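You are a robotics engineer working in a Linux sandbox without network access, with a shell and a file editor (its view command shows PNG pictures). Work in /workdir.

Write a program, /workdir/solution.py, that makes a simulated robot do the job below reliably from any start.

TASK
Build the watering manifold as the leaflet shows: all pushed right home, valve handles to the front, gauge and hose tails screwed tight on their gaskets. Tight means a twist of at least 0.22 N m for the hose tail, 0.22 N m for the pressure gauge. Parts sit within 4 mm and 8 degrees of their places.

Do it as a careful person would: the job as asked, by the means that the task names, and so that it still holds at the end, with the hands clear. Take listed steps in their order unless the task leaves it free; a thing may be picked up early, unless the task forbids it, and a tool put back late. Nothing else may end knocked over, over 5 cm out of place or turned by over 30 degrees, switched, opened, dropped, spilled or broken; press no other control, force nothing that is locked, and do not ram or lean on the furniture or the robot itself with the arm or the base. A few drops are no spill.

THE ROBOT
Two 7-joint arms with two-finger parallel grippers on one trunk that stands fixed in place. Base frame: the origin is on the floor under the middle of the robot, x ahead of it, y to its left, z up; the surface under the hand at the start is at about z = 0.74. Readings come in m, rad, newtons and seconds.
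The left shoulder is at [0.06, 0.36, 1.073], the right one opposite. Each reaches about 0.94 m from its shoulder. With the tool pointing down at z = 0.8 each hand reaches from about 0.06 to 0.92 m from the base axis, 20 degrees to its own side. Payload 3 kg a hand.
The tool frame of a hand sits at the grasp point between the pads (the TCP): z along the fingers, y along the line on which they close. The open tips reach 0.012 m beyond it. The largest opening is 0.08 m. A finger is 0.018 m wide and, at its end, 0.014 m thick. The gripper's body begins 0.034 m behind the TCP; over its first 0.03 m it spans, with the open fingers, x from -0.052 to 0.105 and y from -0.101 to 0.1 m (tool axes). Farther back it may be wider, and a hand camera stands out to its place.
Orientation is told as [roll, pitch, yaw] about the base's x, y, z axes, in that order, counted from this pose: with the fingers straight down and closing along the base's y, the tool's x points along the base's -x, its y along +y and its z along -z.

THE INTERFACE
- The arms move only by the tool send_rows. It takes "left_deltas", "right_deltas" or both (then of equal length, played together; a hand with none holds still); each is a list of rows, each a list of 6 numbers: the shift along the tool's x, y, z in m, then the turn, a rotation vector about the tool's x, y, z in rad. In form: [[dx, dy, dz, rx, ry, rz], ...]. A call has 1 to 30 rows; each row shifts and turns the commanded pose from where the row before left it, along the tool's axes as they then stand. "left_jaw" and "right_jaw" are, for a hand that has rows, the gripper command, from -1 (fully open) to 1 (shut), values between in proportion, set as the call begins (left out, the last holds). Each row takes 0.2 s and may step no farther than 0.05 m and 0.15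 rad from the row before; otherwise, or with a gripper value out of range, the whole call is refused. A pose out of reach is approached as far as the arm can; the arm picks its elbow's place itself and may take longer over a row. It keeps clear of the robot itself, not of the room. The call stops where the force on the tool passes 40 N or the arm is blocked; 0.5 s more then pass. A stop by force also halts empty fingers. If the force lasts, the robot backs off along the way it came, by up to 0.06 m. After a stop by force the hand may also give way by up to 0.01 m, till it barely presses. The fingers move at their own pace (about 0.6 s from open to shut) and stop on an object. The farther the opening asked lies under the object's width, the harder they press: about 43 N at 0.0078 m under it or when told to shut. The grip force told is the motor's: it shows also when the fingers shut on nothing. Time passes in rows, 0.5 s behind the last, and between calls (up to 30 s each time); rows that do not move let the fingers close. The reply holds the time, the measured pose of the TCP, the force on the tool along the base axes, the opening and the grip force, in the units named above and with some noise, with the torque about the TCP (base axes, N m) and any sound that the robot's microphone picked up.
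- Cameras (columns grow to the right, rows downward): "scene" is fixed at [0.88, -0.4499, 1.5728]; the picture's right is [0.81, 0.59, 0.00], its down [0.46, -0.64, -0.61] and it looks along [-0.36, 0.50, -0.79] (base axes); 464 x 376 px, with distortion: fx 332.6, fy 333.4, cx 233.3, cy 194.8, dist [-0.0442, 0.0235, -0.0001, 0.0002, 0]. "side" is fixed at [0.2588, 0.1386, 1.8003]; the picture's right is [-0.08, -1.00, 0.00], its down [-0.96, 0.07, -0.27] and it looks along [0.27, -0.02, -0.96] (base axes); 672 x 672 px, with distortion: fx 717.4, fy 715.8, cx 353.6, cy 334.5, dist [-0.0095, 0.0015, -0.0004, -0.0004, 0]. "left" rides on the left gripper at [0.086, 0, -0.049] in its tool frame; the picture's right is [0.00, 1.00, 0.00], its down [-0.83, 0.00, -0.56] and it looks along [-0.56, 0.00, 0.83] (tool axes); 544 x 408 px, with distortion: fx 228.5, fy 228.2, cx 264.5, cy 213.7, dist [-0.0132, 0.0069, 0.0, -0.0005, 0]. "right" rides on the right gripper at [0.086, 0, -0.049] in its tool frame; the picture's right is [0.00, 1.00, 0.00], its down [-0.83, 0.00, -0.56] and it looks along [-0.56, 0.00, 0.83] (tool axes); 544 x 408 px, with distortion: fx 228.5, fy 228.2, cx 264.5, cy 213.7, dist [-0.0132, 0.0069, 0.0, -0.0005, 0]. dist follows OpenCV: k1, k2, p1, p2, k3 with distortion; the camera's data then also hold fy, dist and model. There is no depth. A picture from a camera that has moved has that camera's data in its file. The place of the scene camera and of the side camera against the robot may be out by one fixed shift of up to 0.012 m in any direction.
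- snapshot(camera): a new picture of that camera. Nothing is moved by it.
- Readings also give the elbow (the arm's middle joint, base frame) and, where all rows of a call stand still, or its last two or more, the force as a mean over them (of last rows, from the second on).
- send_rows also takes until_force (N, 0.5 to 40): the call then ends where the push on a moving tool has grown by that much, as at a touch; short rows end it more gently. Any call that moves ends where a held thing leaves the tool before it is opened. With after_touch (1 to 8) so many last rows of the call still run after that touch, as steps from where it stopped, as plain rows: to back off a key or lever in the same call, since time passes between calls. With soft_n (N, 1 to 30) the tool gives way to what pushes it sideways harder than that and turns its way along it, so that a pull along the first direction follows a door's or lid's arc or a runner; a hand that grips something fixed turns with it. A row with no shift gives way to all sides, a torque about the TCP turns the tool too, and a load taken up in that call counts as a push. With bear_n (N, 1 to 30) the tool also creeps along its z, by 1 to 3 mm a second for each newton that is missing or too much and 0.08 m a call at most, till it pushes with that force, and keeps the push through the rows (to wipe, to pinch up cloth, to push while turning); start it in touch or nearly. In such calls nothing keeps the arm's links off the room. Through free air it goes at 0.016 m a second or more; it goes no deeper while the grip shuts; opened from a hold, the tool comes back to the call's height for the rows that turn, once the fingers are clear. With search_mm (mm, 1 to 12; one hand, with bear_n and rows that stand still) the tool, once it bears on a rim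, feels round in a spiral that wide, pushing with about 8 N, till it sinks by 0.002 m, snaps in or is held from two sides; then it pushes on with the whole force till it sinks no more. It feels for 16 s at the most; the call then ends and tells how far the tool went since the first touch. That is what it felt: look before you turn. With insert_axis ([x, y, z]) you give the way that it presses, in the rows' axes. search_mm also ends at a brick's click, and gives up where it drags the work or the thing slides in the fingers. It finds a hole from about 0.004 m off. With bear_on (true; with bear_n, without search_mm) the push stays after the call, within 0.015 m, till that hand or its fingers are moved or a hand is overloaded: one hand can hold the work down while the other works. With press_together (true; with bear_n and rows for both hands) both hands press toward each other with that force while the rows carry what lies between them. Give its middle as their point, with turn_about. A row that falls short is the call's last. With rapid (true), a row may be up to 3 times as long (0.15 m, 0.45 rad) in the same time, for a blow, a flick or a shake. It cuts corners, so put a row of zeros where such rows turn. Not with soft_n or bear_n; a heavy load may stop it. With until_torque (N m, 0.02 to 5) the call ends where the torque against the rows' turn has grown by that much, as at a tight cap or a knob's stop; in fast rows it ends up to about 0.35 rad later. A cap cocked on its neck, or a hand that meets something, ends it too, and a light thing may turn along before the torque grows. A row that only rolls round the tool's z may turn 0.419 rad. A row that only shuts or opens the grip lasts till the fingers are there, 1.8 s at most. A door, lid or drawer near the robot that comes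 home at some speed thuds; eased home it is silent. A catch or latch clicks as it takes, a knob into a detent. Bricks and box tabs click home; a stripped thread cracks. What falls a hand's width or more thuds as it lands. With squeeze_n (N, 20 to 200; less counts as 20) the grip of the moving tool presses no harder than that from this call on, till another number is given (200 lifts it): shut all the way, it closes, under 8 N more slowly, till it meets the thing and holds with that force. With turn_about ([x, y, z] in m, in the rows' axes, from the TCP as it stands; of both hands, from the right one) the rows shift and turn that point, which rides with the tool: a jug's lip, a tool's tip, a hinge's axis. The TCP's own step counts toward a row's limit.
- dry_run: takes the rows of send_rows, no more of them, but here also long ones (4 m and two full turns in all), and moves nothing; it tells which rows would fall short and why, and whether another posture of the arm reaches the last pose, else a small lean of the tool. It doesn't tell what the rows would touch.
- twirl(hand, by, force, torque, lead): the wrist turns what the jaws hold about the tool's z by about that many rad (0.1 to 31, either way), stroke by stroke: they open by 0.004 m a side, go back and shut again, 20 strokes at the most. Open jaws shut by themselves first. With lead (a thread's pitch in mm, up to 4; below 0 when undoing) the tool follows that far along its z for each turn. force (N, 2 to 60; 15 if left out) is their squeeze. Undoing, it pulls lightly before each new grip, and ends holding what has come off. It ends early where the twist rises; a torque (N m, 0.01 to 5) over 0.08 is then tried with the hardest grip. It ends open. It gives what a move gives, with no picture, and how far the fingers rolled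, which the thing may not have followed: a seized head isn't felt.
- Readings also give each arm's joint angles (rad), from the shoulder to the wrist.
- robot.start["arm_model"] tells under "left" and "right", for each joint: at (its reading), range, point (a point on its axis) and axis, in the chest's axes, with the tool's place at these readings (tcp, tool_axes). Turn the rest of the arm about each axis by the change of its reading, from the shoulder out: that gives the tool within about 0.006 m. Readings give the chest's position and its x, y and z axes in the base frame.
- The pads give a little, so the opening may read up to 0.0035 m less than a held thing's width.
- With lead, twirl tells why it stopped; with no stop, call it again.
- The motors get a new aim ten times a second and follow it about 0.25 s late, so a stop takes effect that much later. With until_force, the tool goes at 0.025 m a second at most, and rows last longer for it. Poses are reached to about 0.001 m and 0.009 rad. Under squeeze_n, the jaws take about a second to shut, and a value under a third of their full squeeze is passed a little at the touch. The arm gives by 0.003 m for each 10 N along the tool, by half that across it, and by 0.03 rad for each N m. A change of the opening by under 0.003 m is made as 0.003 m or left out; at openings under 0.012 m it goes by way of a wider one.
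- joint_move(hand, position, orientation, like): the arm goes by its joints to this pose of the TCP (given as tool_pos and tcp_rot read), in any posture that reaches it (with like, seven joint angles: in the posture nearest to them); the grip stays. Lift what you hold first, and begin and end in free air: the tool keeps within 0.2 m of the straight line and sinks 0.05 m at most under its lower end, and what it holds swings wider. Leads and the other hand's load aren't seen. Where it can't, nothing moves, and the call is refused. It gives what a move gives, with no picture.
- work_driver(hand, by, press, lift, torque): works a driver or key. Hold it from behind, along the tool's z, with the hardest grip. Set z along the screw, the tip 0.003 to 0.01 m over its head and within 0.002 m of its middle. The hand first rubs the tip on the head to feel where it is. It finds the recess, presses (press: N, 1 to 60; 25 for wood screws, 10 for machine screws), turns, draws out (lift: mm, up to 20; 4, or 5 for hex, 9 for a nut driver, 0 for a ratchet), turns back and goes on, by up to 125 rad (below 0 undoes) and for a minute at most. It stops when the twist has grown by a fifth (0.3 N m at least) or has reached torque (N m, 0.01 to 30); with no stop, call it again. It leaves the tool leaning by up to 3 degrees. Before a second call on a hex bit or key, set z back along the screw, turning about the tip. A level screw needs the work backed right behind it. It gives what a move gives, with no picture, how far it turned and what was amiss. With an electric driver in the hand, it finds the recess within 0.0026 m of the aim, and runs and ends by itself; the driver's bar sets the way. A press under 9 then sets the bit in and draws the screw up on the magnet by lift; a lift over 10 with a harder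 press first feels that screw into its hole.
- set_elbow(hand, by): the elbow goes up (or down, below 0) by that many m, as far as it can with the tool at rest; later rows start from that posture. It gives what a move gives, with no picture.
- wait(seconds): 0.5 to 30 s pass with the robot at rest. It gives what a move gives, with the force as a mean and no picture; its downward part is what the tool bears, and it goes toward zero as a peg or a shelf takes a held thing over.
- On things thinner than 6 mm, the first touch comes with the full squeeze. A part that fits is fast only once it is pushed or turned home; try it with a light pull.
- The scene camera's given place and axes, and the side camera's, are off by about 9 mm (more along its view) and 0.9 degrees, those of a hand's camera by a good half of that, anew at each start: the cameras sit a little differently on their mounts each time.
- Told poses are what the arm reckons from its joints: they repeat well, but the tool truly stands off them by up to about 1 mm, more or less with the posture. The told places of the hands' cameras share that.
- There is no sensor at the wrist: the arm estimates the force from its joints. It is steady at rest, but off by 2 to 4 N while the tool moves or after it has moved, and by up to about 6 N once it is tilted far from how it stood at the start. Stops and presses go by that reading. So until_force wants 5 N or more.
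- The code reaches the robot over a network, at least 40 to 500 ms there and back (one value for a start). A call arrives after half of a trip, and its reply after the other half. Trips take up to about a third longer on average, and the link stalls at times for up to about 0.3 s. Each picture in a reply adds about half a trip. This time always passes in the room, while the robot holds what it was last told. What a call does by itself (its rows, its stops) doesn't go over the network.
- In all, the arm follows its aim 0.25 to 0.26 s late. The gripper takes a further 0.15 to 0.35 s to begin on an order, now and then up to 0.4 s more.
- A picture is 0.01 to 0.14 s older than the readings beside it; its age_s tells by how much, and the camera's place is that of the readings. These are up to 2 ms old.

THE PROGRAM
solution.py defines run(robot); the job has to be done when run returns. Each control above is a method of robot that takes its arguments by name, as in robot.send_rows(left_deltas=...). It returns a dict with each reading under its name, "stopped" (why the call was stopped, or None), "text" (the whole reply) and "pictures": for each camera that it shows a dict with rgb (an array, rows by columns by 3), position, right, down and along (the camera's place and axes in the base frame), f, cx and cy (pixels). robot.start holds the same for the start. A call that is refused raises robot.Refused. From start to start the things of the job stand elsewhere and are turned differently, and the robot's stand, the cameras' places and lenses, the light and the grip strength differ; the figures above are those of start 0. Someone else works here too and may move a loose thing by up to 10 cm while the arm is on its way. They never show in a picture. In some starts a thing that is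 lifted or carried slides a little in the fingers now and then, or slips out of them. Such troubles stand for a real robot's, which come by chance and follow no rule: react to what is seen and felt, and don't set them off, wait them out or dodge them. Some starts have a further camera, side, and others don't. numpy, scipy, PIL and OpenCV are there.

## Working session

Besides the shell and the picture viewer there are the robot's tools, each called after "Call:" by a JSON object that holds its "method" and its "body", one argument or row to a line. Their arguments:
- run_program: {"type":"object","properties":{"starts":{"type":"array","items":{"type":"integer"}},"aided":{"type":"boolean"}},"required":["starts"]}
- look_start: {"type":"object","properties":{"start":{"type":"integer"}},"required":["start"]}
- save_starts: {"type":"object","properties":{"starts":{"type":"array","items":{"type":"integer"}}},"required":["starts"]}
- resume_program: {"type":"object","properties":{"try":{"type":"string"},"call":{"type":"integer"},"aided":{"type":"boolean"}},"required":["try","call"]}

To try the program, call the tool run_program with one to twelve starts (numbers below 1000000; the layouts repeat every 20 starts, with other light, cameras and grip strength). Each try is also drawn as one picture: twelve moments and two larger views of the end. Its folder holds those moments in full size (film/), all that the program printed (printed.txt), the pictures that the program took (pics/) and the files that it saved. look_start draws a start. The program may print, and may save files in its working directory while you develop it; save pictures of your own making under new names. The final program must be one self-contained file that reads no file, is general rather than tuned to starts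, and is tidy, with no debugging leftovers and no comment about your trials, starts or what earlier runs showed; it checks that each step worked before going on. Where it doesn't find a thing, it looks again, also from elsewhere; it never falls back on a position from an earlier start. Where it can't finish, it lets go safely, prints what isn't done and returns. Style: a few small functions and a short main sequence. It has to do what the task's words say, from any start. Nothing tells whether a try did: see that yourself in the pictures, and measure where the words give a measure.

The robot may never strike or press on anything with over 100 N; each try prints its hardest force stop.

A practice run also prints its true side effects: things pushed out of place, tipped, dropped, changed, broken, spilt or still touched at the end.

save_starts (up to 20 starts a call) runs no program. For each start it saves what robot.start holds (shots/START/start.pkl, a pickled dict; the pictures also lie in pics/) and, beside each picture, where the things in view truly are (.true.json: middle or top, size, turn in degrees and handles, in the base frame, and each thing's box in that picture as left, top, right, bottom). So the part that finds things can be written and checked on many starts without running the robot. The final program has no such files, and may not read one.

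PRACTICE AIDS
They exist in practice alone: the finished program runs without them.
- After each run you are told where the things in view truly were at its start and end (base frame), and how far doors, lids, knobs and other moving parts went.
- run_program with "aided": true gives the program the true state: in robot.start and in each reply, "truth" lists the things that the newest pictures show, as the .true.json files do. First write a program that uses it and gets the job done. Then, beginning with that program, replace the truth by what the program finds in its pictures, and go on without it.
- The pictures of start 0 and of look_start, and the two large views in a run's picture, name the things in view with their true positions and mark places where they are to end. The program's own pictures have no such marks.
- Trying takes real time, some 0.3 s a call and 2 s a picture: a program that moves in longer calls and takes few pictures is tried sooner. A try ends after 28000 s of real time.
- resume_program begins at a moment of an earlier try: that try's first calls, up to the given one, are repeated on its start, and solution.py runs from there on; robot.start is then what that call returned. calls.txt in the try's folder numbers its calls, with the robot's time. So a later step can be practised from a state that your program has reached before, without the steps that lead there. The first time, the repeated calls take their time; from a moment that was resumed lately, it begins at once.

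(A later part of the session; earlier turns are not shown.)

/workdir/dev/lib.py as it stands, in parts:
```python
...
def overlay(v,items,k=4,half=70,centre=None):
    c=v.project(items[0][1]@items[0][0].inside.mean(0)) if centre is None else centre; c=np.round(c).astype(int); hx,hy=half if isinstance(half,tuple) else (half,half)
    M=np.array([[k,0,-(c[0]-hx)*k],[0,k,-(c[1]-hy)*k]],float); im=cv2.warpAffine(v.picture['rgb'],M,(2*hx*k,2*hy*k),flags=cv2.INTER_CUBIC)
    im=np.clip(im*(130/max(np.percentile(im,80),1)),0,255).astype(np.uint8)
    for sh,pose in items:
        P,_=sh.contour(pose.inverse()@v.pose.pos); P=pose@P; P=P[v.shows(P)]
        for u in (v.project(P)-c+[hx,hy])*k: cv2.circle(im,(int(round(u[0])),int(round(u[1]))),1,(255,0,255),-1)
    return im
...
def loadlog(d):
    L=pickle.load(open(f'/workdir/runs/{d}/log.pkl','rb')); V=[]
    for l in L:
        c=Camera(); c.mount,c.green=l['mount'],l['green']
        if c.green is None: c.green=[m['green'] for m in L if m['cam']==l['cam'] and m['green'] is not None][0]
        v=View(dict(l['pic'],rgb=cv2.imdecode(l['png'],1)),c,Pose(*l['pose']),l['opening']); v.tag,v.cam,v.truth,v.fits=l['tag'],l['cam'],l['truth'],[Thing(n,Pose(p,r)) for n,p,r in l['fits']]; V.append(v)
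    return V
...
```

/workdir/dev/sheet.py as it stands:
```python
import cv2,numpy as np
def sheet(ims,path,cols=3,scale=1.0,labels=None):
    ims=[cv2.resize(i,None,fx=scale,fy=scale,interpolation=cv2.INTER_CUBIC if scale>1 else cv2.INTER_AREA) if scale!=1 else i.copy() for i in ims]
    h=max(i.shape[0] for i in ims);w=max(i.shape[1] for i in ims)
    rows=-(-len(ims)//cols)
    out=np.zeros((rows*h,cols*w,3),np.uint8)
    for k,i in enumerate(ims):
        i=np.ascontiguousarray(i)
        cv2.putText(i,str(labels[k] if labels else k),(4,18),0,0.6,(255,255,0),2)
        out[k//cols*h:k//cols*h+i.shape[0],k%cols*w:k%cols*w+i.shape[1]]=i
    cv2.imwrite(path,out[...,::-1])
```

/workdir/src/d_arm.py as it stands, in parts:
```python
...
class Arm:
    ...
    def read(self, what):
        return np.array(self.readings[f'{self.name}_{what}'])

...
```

```bash
cd /workdir && cut -c1-190 runs/041_start9/full.txt | sed -n '/STEP 12/,$p' | grep -v "take \|held w" | cut -c1-250 | head -70; grep -h "held w 0.03[34]" runs/04*/full.txt | awk '{print $5,$7}' | tr '\n' ';'; cat dev/t_plan.py dev/t_plan2.py dev/par.sh | head -70
```

```text
 841 #405 STEP 12 gasket
 841 #405 lay_gasket gasket right cost 2.0 tilts 0 0 yaws 4 60 [559.8   4.9 760.7] -> [ 668.1 -142.5  879. ]
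 889 #435     send_rows right [559.9   6.3 763.8] F [0.4, -0.5, 0.7] w 0.0332 stopped in row 1 (right hand): the held thing left the tool 
 906 #446     send_rows right [560.    6.4 767.4] F [1.3, -0.8, 1.2] w 0.0333 stopped in row 4 (right hand): the held thing left the tool 
 918 #451   v69 held gasket [ 0.1  0.1  0.3 -0. ] 0.16 [ 0.1  0.1  0.3 -0. ] 0.16  true-nominal(tool) [-78.5  52.3  13.1] t0 F0.0
 918 #451   v69 misplacement adaptor met 0.65 [0.1 0.3 0. ] true [0.668, -0.142, 0.866] y-56 t0
 923 #453     let go gap 8.8 lay_gasket
 932 #459     send_rows right [ 668.4 -142.   889.4] F [0.8, -1.0, 0.4] w 0.0292 UNTIL 
fitting the gasket: the gasket is not on the spigot
 957 #470   v70 misplacement adaptor met 0.68 [0.3 0.3 0. ] true [0.668, -0.143, 0.866] y-56 t0
 970 #480     send_rows right [ 669.2 -141.7  889.1] F [0.4, -1.0, 2.2] w 0.0292 UNTIL 
1023 #504 survey 17 []
1023 #504 lay_gasket gasket right cost 2.0 tilts 0 0 yaws 4 60 [559.5   6.4 760.7] -> [ 668.1 -142.5  879. ]
1067 #526   v83 held gasket [ 0.1 -0.1  0.   0.1] 0.19 [ 0.1 -0.1  0.   0.1] 0.19  true-nominal(tool) [ 2.  -1.1  1.6] t0 F1.5
1067 #526   v83 misplacement adaptor met 0.68 [-0.7  0.4  0. ] true [0.668, -0.143, 0.866] y-56 t0
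1078 #532     let go gap 8.3 lay_gasket
1088 #539     send_rows right [ 667.6 -142.5  901.7] F [0.7, -0.6, 2.7] w 0.0299 UNTIL 
1100 #544     send_rows right [ 667.  -141.5  903. ] F [1.3, 0.0, 2.3] w 0.0291 UNTIL 
1120 #555     send_rows right [ 667.5 -142.1  892.7] F [1.1, 0.2, 1.2] w 0.0291 UNTIL 
1128 #557 STEP 13 hose tail
1134 #560 screw_on hose tail left cost 0.5 tilts 0 0 yaws -45 -44 [417.8 -68.5 740. ] -> [667.9 142.5 906.5]
1162 #572   v86 held hose tail [-0.   0.2 -0.4  0.2] 0.65 [-0.   0.2 -0.4  0.2] 0.65  true-nominal(tool) [-0.   0.9 -0.3] t0 F35.7
1162 #572   v86 misplacement red valve met 0.60 [-0.4  0.4  0. ] true [0.657, 0.142, 0.879] y-88 t0
1177 #581     send_rows left [668.7 142.3 931.9] F [-0.5, 0.5, 1.4] w 0.035 UNTIL 
1194 #590     twirl left [667.2 143.1 929.2] F [1.5, -2.1, 0.3] w 0.0542  {'fingers rolled': 9.495, 'strokes': 4}
1226 #591     twirl left [667.6 142.8 926.3] F [2.5, -1.7, 1.7] w 0.0542  {'fingers rolled': 9.495, 'strokes': 4}
1269 #592     twirl left [667.4 141.9 924.2] F [1.8, -1.7, 0.9] w 0.0541 the twist at the wrist rose to the torque asked for {'fingers rolled': 5.445, 'strokes': 4}
1325 #602   v87 confirm hose tail SEEN met 0.77 like 0.93 d [-0.1 -0.3 -0.1] [ 0.  -0.4 -0. ] true [0.668, 0.142, 0.928] y-88 t0
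1325 #602 STEP 14 hose tail
1340 #607 screw_on hose tail right cost 0.5 tilts 0 0 yaws 0 45 [ 535.7 -293.5  740. ] -> [667.9  47.5 906.5]
1367 #619   v90 held hose tail [-0.1 -0.6  0.2  0.1] 0.74 [-0.1 -0.6  0.2  0.1] 0.74  true-nominal(tool) [ 1.1 -0.2 -0.2] t0 F36.0
1367 #619   v90 misplacement blue valve met 0.53 [0.2 1.8 0. ] true [0.657, 0.047, 0.879] y-89 t0
1381 #628     send_rows right [668.3  49.2 932.2] F [1.2, -0.9, 1.7] w 0.0345 UNTIL 
1398 #637     twirl right [667.4  47.4 929.8] F [1.5, -0.9, 1.0] w 0.0529  {'fingers rolled': 9.495, 'strokes': 5}
1441 #638     twirl right [667.5  46.8 927.4] F [1.1, -0.4, 0.9] w 0.0536  {'fingers rolled': 9.495, 'strokes': 5}
1485 #639     twirl right [667.2  46.6 927.2] F [1.1, 0.2, 0.8] w 0.0527 the twist at the wrist rose to the torque asked for {'fingers rolled': 6.004, 'strokes': 5}
1542 #649   v91 confirm hose tail SEEN met 0.88 like 0.84 d [-0.1 -1.5  0.4] [0.  0.2 0. ] true [0.668, 0.047, 0.928] y-82 t0
1542 #649 STEP 15 hose tail
1553 #653 screw_on hose tail right cost 0.5 tilts 0 0 yaws 15 45 [ 571.3 -150.7  740. ] -> [668.  -47.5 906.5]
1579 #665   v94 held hose tail [-0.3 -0.8 -0.1 -0.2] 0.75 [-0.3 -0.8 -0.1 -0.4] 0.78  true-nominal(tool) [ 0.6 -0.1 -0.1] t0 F35.6
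1579 #665   v94 misplacement yellow valve met 0.59 [0.9 1.7 0. ] true [0.657, -0.048, 0.879] y-91 t0
1583 #667     send_rows right [669.3 -45.7 932.4] F [0.7, -0.8, 1.3] w 0.0343 UNTIL 
1600 #676     twirl right [668.9 -47.9 929.8] F [1.4, -0.3, 2.1] w 0.0537  {'fingers rolled': 9.495, 'strokes': 5}
1644 #677     twirl right [669.1 -48.5 927.3] F [1.3, 0.1, 1.1] w 0.0536  {'fingers rolled': 9.495, 'strokes': 5}
1687 #678     twirl right [668.7 -49.2 926.4] F [0.4, -0.8, 1.1] w 0.0529 the twist at the wrist rose to the torque asked for {'fingers rolled': 5.917, 'strokes': 5}
1743 #688   v95 confirm hose tail SEEN met 0.86 like 0.85 d [-0.9 -1.4  0.6] [-0.4 -0.   0. ] true [0.668, -0.048, 0.928] y-101 t0
1743 #688 STEP 16 gauge
1754 #694 screw_on gauge right cost 0.8 tilts 0 0 yaws 15 15 [ 415.5 -281.4  740. ] -> [ 668.1 -142.5  880.5]
1779 #705   v98 held gauge [ 0.2 -0.3  0.3  0.2] 0.66 [-0.2 -0.3 -0.2  2.4] 0.69   F36.0
1779 #705   v98 misplacement adaptor met 0.59 [-0.2 -0.4  0. ] true [0.668, -0.143, 0.866] y-58 t0
1794 #715     send_rows right [ 667.8 -142.3  934.3] F [0.6, 0.3, 0.5] w 0.0486 UNTIL 
1814 #724     twirl right [ 666.7 -142.9  932.1] F [0.9, 0.3, 0.9] w 0.074  {'fingers rolled': 9.495, 'strokes': 5}
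1857 #725     twirl right [ 666.3 -143.2  930. ] F [0.6, -1.3, 1.0] w 0.074  {'fingers rolled': 9.495, 'strokes': 5}
1901 #726     twirl right [ 666.5 -143.2  929. ] F [1.3, 0.3, 1.4] w 0.0741 the twist at the wrist rose to the torque asked for {'fingers rolled': 6.109, 'strokes': 5}
1958 #736   v99 confirm gauge SEEN met 0.82 like 0.34 d [0.2 1.3 0.6] [ 0.1 -0.1  0. ] 
1969 #738 END real 2852
0.0347 1.0;0.0338 0.0;0.0340 1.7;0.0344 1.1;0.0336 1.4;0.0340 0.5;0.0333 0.0;0.0333 0.7;0.0337 0.7;0.0337 0.9;0.0342 1.8;0.0342 1.3;0.0343 0.8;0.0335 0.6;0.0340 1.0;0.0345 1.5;0.0340 40.8;0.0340 41.7;0.0343 0.3;0.0342 1.5;0.0342 0.9;0.0333 0.6;0.0343 0.6;0.0345 35.6;0.0343 35.6;exec(open('/workdir/dev/lib.py').read())
from types import SimpleNamespace as NS
for k in map(int,sys.argv[1:]):
    V,cams,T,M,S=loadcal(k); V=[v for v in V if v.tag in('survey','cal')]
    B=Bench(NS(start=pickle.load(open(f'/workdir/shots/{k}/start.pkl','rb')))); B.fixtures=[M,S]
    t0=time.time(); E=Evidence(V); B.find_parts(E,V); B.map_table(E); t1=time.time()
    pickle.dump(dict(parts=[(t.name,t.pose.pos,t.pose.rot) for t in B.parts],clutter=B.clutter,spots=B.spots),open(f'/workdir/dev/cal/bench{k}.pkl','wb'))
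    bad=[]
    for x in T:
        if x['name'] in NAMES and x['name']!='pressure gauge':
            c=[t for t in B.parts if t.name==NAMES[x['name']] and np.linalg.norm((t.middle-x['centre'])[:2])<0.014]
            if not c: bad.append(x['name'])
    print(k,len(B.parts),len(B.clutter),len(B.spots),bad,[round(darkness(Thing('gasket',S.pose@p),V),2) for p in PEGS],'%.0f'%(t1-t0))
exec(open('/workdir/dev/lib.py').read())
from types import SimpleNamespace as NS
def loadbench(k):
    c=pickle.load(open(f'/workdir/dev/cal/{k}.pkl','rb')); d=pickle.load(open(f'/workdir/dev/cal/bench{k}.pkl','rb'))
    B=Bench(NS(start=pickle.load(open(f'/workdir/shots/{k}/start.pkl','rb')))); B.fixtures=[Thing('manifold',Pose(*c['M'])),Thing('peg strip',Pose(*c['S']))]
    B.parts=[Thing(n,Pose(p,r)) for n,p,r in d['parts']]; B.clutter=d['clutter']; B.spots=d['spots']; return B
def desc(p): 
    a=p.thing.pose@p.grip; b=p.goal@p.grip
    return '%s%.1f(%d/%d)'%(p.arm.name[0],p.cost,180-np.degrees(a.tilt),180-np.degrees(b.tilt))
def take(bench,p): pass
def park(b,a): pass
def put_down(bench,p):
    global s
    thing=p.thing; s+=' ASIDE[%s %s t%d %s]'%(thing.name,desc(p),np.degrees(p.goal.tilt),p.goal.pos[:2].round(2)); thing.pose=frame(*p.goal.pos[:2],TABLE,p.goal.yaw) if p.goal.tilt<0.7 else p.goal
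Arm.reaches=lambda s,p:True
for k in map(int,sys.argv[1:]):
    B=loadbench(k); s='%2d'%k; t0=time.time()
    try:
        for name,place in LEAFLET:
            home=B.fixtures[0].pose@place
            if name in('hose tail','gauge'):
                stem=min([p for p in B.parts if p.fitted and p.name.split()[-1] in('valve','adaptor')],key=lambda p:np.linalg.norm(p.pose.pos-home.pos))
                choose_twirlers(B,stem,Thing(name,home)); c,h=hold_path(B,B.arms[0],stem,Thing(name,home))
                s+=' H%.1f(%d,%d)'%(c,np.degrees((h[-1]@DOWN).yaw),180-np.degrees(h[-1].tilt)) if h else ' NOHOLD'
            p=arrange(B,name,home,B.arms,deg([0,-10,10]) if name=='gasket' else PITCHES[:1] if name in('hose tail','gauge') else PITCHES)
            s+=' '+name[:2]+':'+desc(p); p.thing.pose=p.goal; p.thing.fitted=True
    except Trouble as e: s+=' TROUBLE '+str(e)
    print(s.replace('(0/0)',''),'%.0fs'%(time.time()-t0),flush=True)
#!/bin/bash
export OMP_NUM_THREADS=1 OPENBLAS_NUM_THREADS=1; cd /workdir
python $1 0 1 2 3 4 5 6 7 8 9 > /tmp/a.txt 2>&1 &  python $1 10 11 12 13 14 15 16 17 18 19 > /tmp/b.txt 2>&1; wait; cat /tmp/a.txt /tmp/b.txt
```

```bash
cd /workdir && for r in 030 031 032 033 034 035 036 037 038; do echo "== $r $(wc -l < runs/${r}_start0/printed.txt)"; head -c 1500 runs/${r}_start0/printed.txt | cut -c1-170 | head -9; done; ls dev
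```

```text
== 030 28
 379 #248 ===== 0.009 0 0
 379 #248 lay gasket left cost 0.9 tilts 0 0 yaws -4 -30 [516.7 180.2 760.7] -> [618.8 241.6 905. ]
 390 #252   v0 take gasket met 0.86 [517.5 180.2 760.7] d [ 0.8 -0.   0. ] [0. 0. 0.] true [0.516, 0.181, 0.761] y-94 t0
 409 #268     held w 0.0338 f 0.2
 414 #272 force 0.5 true [0.618, 0.242, 0.944] y-122 t0 nominal [619.2 241.3 943.6]
 414 #272 x fit [ 1.  -2.5] 0.6792453
 414 #272   v1 misplacement red valve met 0.59 [617.6 242.4 841.9] d [-0.2  0.2  0.2] [-0.1 -0.1  0.5] true [0.607, 0.243, 0.879] y-91 t0
 420 #278 in 0.9 true [0.618, 0.242, 0.911] y-122 t17
 422 #281 ON true [0.618, 0.242, 0.911] y-123 t16
== 031 12
left 35.5>36.0 35.2>35.0 34.9>35.0 34.6>35.0 34.3>34.1 34.0>34.1 33.7>34.1 33.4>32.9 33.1>32.9 32.8>32.9 32.5>31.9 32.2>31.9
Traceback (most recent call last):
  File "solution.py", line 1332, in run
    try: main(Spy(robot))
         ~~~~^^^^^^^^^^^^
  File "solution.py", line 1360, in main
    c=np.array(t['centre']); p=hand([c[0],c[1]+(0.0012 if arm.side<0 else -0.0004),0.7637],deg(yaw)); arm.move(p,0.01); arm.settle(p)
                                                                                                      ~~~~~~~~^^^^^^^^
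  File "solution.py", line 478, in move
== 032 16
left 35.5>35.7 35.2>34.7 34.9>34.7 34.6>34.7 34.3>33.8 34.0>33.8 33.7>33.8 33.4>33.8 33.1>32.9 32.8>32.9 32.5>32.9 32.2>31.9
l 33.8 0  F0.1 w33.8 d-3 s0 t0| up F0.1 w33.8 d-9 s0 t0| 8s F0.1 w33.8 d-9 s0 t0|
l 33.8 4  F1.9 w34.1 d-3 s4 t0| up F0.8 w34.1 d-4 s4 t0| 8s F0.9 w34.1 d-4 s4 t0|
l 33.8 8  F40.3 w33.5 d-3 s7 t0| up F40.5 w33.5 d-3 s7 t0| 8s F39.9 w33.5 d-3 s7 t0|
l 33.8 12  F5.0 w34.7 d-3 s12 t0| up F5.1 w34.7 d-6 s12 t0| 8s F5.5 w34.7 d-6 s12 t0|
l 33.8 15  F40.8 w33.8 d-3 s-15 t0| up F40.7 w33.8 d-10 s-14 t0| 8s F40.9 w33.8 d-10 s-14 t0|
l 33.8 0  F0.3 w33.8 d-3 s0 t0| up F0.4 w33.8 d-4 s-1 t0| 8s F0.3 w33.8 d-4 s-1 t0|
l 33.0 0  F4.1 w33.8 d-3 s0 t0| up F2.9 w33.5 d-7 s0 t0| 8s F3.8 w33.8 d-7 s0 t0|
l 33.0 4  F5.3 w34.1 d-3 s4 t0| up F5.5 w34.1 d-5 s4 t0| 8s F5.2 w34.1 d-5 s4 t0|
== 033 28
l 33.0 0 
    z763.8 F3.8 w33.8 d[-0. -0. -3.] s0 t0 [761, 761, 761] Fz0.0 
   STOP z767.5 F2.6 w33.5 d[ 0.  0. -5.] s0 t0 [761, 761, 761] Fz-1.5 
   up z771.2 F3.5 w33.8 d[ 1.  1. -6.] s0 t0 [761, 761, 761] Fz-1.7 
   up z777.7 F3.8 w33.8 d[ 1.  0. -6.] s0 t0 [761, 761, 761] Fz-2.1 
   up z792.9 F3.8 w33.8 d[ 1.  1. -6.] s0 t0 [761, 761, 761] Fz-3.2 
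   8s z792.9 F4.0 w33.8 d[ 1.  1. -6.] s0 t0 [761, 761, 761] Fz-3.3
l 33.0 12 
    z763.9 F7.2 w34.4 d[-0.  1. -3.] s12 t0 [761, 761, 761] Fz-0.8 
== 034 39
 379 #248 ===== 0.003 0 0
Traceback (most recent call last):
  File "solution.py", line 1333, in run
    try: main(Spy(robot))
         ~~~~^^^^^^^^^^^^
  File "solution.py", line 1376, in main
    try: lay(bench,name,home,stem,h,err,zig)
         ~~~^^^^^^^^^^^^^^^^^^^^^^^^^^^^^^^^
  File "solution.py", line 1350, in lay
== 035 14
 379 #248 ===== 0.003 0 0
 404 #264     send_rows left [507.6  50.3 766.8] F [1.1, 1.1, -0.9] w 0.0332 stopped in row 4 (left hand): the held thing left the tool 
 409 #266     held w 0.0338 f 3.8
 414 #270 force 3.7 true [0.618, 0.242, 0.941] y-75 t0 nominal [618.5 241.5 944.1]
 414 #270 z fit [ 2.9 -2.8] 0.7068568
 418 #273 in 3.1 true [0.617, 0.243, 0.91] y-75 t9
 421 #276 ON true [0.619, 0.243, 0.905] y-75 t0
 431 #285 stroke 45 0.2 true [0.619, 0.243, 0.905] y-75 t0
 431 #285 ===== 0.003 0.0015 0
== 036 28
none 0.5
none 1.2
none 2.2
F3.8 n3 s1 d [  1   1 -12] [  2   2 -22] t0 stops 1 2.1 0.6 0.1 0.1 0.1 0.0 0.1 0.1
none 0.5
none 1.2
none 2.2
F4.8 n1 s0 d [ -1   0 -22] [ -1   0 -22] t0 stops 1 0.6 1.3 0.0
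F0.7 n13 s1 d [ 1  0 -3] [ 1  1 -2] t0 stops 0 0.1 0.4 0.8 0.5 0.1 0.8 0.3
== 037 6
0.7635 0.0342 0:0.0,0.1/33.8 2:0.6,0.4/33.8 3:0.6,0.4/34.1 4:0.0,0.0/34.1 5:0.6,0.9/34.1 6:0.5,0.6/34.4 7:0.4,0.3/34.4 8:0.1,0.2/34.7 10:21.3,39.6/34.1 12:39.7,39.6/33.5
0.7635 0.0338 0:2.0,1.7/34.1 2:0.1,0.4/34.1 3:0.2,0.4/34.1 4:0.2,0.1/34.1 5:0.5,0.4/34.1 6:39.8,38.9/33.2 7:16.9,40.4/34.1 8:2.9,2.8/34.4 10:5.5,5.7/34.7 12:3.5,3.1/34.4
0.7635 0.0335 0:3.0,2.5/33.8 2:39.5,40.3/32.9 3:39.4,39.7/32.9 4:10.7,9.9/33.5 5:1.8,1.7/33.8 6:39.4,40.0/32.9 7:40.3,40.1/33.2 8:3.9,4.0/34.1 10:40.2,40.7/33.5 12:4.6,4.
0.7715 0.0342 0:0.0,0.0/34.4 2:0.0,0.1/34.4 3:0.2,0.1/34.4 4:0.0,0.0/34.4 5:0.1,0.1/34.4 6:0.0,0.0/34.4 7:0.7,0.4/34.4 8:0.0,0.5/34.7 10:40.6,40.4/33.8 12:4.3,4.1/34.7
0.7715 0.0338 0:2.1,2.4/34.1 2:0.1,0.1/34.1 3:0.1,0.1/34.1 4:0.4,0.1/34.1 5:0.0,0.2/34.1 6:41.1,40.8/33.8 7:1.9,2.2/34.1 8:39.5,39.7/33.2 10:41.0,40.9/33.8 12:1.1,1.0/33.
0.7715 0.0335 0:40.4,40.2/33.2 2:3.5,4.0/34.1 3:4.2,3.9/34.1 4:5.6,5.8/34.4 5:3.5,3.6/34.1 6:2.8,3.1/33.8 7:16.6,5.8/34.1 8:1.4,1.7/34.1 10:4.7,5.5/34.4 12:4.8,4.9/34.7
== 038 9
-0.3 -1 2 dt 6 None t: 400.8 left_tool_pos: [0.516, 0.1808, 0.763] left_tcp_rot: [-0.003, 0.003, 0.23] left_wrist_force: [0.1, 1.1, -1.1] left_mean force: [0.44, 1.18, -0
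   after z763.0 F 0.1 w 0.0512 [ 0.  0. -2.] 0 -76.0
   up z782.4 F 0.0 w 0.0512 [ -0.   1. -21.] 0 -76.0
   5s z782.4 F 0.0 w 0.0512 [ -0.   1. -21.] 0 -76.0
-3 -4 2 dt 29 it has come off its thread and is still held t: 446.8 left_tool_pos: [0.5121, 0.1116, 0.7721] left_tcp_rot: [0.0, 0.003, 1.62] left_wrist_force: [0.0, -0.2,
   after z772.1 F 21.9 w 0.0325 [ -0.  -8. -11.] 1 121.0
   up z775.9 F 42.7 w 0.0031 [ 1. -1.  4.] 86 103.0
   5s z775.8 F 43.1 w 0.0028 [ 1. -1.  4.] 87 101.0
CRASH Trouble('the left hand did not get there: it fell short') move:478 < main:1354 < run:1333
base0.py
base1.py
build.sh
cal
cal0.py
collect.py
collect2.py
exp_lay.py
geo.py
geo0.pkl
hand0.pkl
hold1.py
hook.py
lib.py
meas.py
meas2.py
mount0.pkl
paint.pkl
par.sh
pics.sh
pr.sh
res3.py
resume.sh
ring2.py
ring3.py
ring4.py
ring5.py
ringtest.py
sheet.py
stat1.py
stat2.py
t_cal.py
t_det.py
t_map.py
t_paint.py
t_plan.py
t_plan2.py
tw1.py
tw2.py
```

```bash
cd /workdir && cat runs/036_start0/printed.txt | cut -c1-150; cat runs/032_start0/printed.txt | cut -c1-130 | tail -9; cat runs/030_start0/printed.txt | cut -c1-130 | tail -19;  cat > /tmp/t1.py <<'E'
exec(open('/workdir/dev/lib.py').read())
W=loadlog('041_start11'); ims=[]
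for i in (87,101,115,116,121,122): ims.append(overlay(W[i],[],k=4,half=(62,50),centre=np.array([265,312])))
cv2.imwrite('/workdir/v/a.png',np.vstack([np.hstack(ims[:3]),np.hstack(ims[3:])])[...,::-1])
E
python /tmp/t1.py
```

```text
none 0.5
none 1.2
none 2.2
F3.8 n3 s1 d [  1   1 -12] [  2   2 -22] t0 stops 1 2.1 0.6 0.1 0.1 0.1 0.0 0.1 0.1
none 0.5
none 1.2
none 2.2
F4.8 n1 s0 d [ -1   0 -22] [ -1   0 -22] t0 stops 1 0.6 1.3 0.0
F0.7 n13 s1 d [ 1  0 -3] [ 1  1 -2] t0 stops 0 0.1 0.4 0.8 0.5 0.1 0.8 0.3
none 1.2
none 2.2
F4.7 n1 s0 d [ -3   0 -22] [ -3   0 -22] t0 stops 1 34.7 36.2 0.0
F0.7 n0 s1 d [ 1  0 -2] [ 1  0 -2] t0 stops 0 0.7 0.8 0.9 0.6 1.1 1.2 0.9
none 1.2
none 2.2
F4.6 n1 s0 d [ -1   0 -22] [ -1   0 -22] t0 stops 1 0.8 0.0 0.1
F0.9 n2 s2 d [ 0  0 -3] [ 0  1 -2] t0 stops 0 0.4 0.4 0.2 0.6 0.3 0.3 0.1
none 1.2
none 2.2
F3.4 n1 s0 d [ 0  1 -5] [ 1  1 -4] t0 stops 0 1.0 1.5 1.0 1.1 0.7 1.5 1.9
none 0.5
none 1.2
none 2.2
F4.5 n0 s0 d [  0   0 -20] [  0   0 -20] t1 stops 1 0.3 38.3 0.0
none 0.5
none 1.2
none 2.2
F4.8 n1 s-1 d [ -1   0 -22] [ -1   0 -22] t0 stops 2 1.8 3.4 0.0 0.0
l 33.0 0  F4.1 w33.8 d-3 s0 t0| up F2.9 w33.5 d-7 s0 t0| 8s F3.8 w33.8 d-7 s0 t0|
l 33.0 4  F5.3 w34.1 d-3 s4 t0| up F5.5 w34.1 d-5 s4 t0| 8s F5.2 w34.1 d-5 s4 t0|
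l 33.0 8  F5.6 w34.4 d-3 s8 t0| up F19.5 w34.4 d-6 s8 t0| 8s F7.8 w34.4 d-6 s8 t0|
l 33.0 12  F9.1 w34.4 d-3 s12 t0| up F6.3 w34.4 d-5 s12 t0| 8s F6.6 w34.4 d-5 s12 t0|
l 33.0 15  F5.6 w34.7 d-3 s-15 t0| up F8.1 w34.7 d-6 s-15 t0| 8s F8.5 w34.7 d-7 s-15 t0|
l 33.0 0  F4.2 w33.5 d-2 s0 t0| up F4.7 w33.8 d-5 s0 t0| 8s F5.1 w33.8 d-5 s0 t0|
right 35.5>36.0 35.2>35.0 34.9>35.0 34.6>35.0 34.3>34.1 34.0>34.1 33.7>34.1 33.4>32.9 33.1>32.9 32.8>32.9 32.5>32.9 32.2>31.9
r 33.8 0  F0.4 w34.1 d-3 s0 t0| up F0.1 w34.1 d-9 s0 t0| 8s F0.1 w34.1 d-9 s0 t0|
r 33.8 4  F1.1 w34.1 d-3 s3 t0| up F0.6 w34.1 d-5 s4 t1| 8s F0.5 w34.1 d-5 s4 t1|
 422 #281 ===== 0.009 0.0015 0
 422 #281 lay gasket right cost 0.9 tilts 0 0 yaws 25 14 [501.4 -14.2 760.7] -> [618.4 146.6 905. ]
 433 #285   v4 take gasket met 0.98 [502.3 -12.9 760.7] d [0.9 1.3 0. ] [0. 0. 0.] true [0.502, -0.014, 0.761] y-94 t0
 490 #332 the gasket could not be held lightly
 490 #332 ===== 0.0105 -0.0015 0
 490 #332 lay gasket right cost 1.1 tilts 0 0 yaws 55 44 [506.5  50.6 760.7] -> [618.   51.6 905. ]
 490 #333     send_rows right [502.6 -12.8 824.1] F [-0.8, 1.2, -1.7] w 0.0329 stopped in row 2 (right hand): the held thing left 
 492 #333 the right hand did not get there: stopped in row 2 (right hand): the held thing left the tool; the commanded pose is now
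 492 #333 ===== 0.009 0.0015 0.0018
 492 #333 lay gasket right cost 0.8 tilts 0 0 yaws 55 59 [506.5  50.6 760.7] -> [617.6 -43.4 879. ]
 496 #337   v5 take gasket met 0.91 [506.5  52.3 760.7] d [-0.1  1.7  0. ] [0. 0. 0.] true [0.506, 0.051, 0.761] y-94 t0
 515 #352     held w 0.0338 f 1.1
 520 #356 force 0.1 true [0.617, -0.043, 0.887] y-89 t29 nominal [617.4 -43.5 917.8]
 520 #356 x fit [-0.8  0.3] 0.17999093
 520 #356   v6 misplacement adaptor met 0.59 [618.8 -41.  841.1] d [0.  0.2 0.6] [ 0.3 -0.5  0. ] true [0.618, -0.042, 0.866] y-60
 524 #362     send_rows right [618.8 -40.4 895. ] F [1.7, 0.3, -1.5] w 0.0338  {'heard': 'thud, thud, thud'}
 529 #364 in 0.0 true [0.501, -0.011, 0.762] y-99 t6
 532 #367 ON true [0.501, -0.011, 0.762] y-99 t6
 532 #367 END real 111
```

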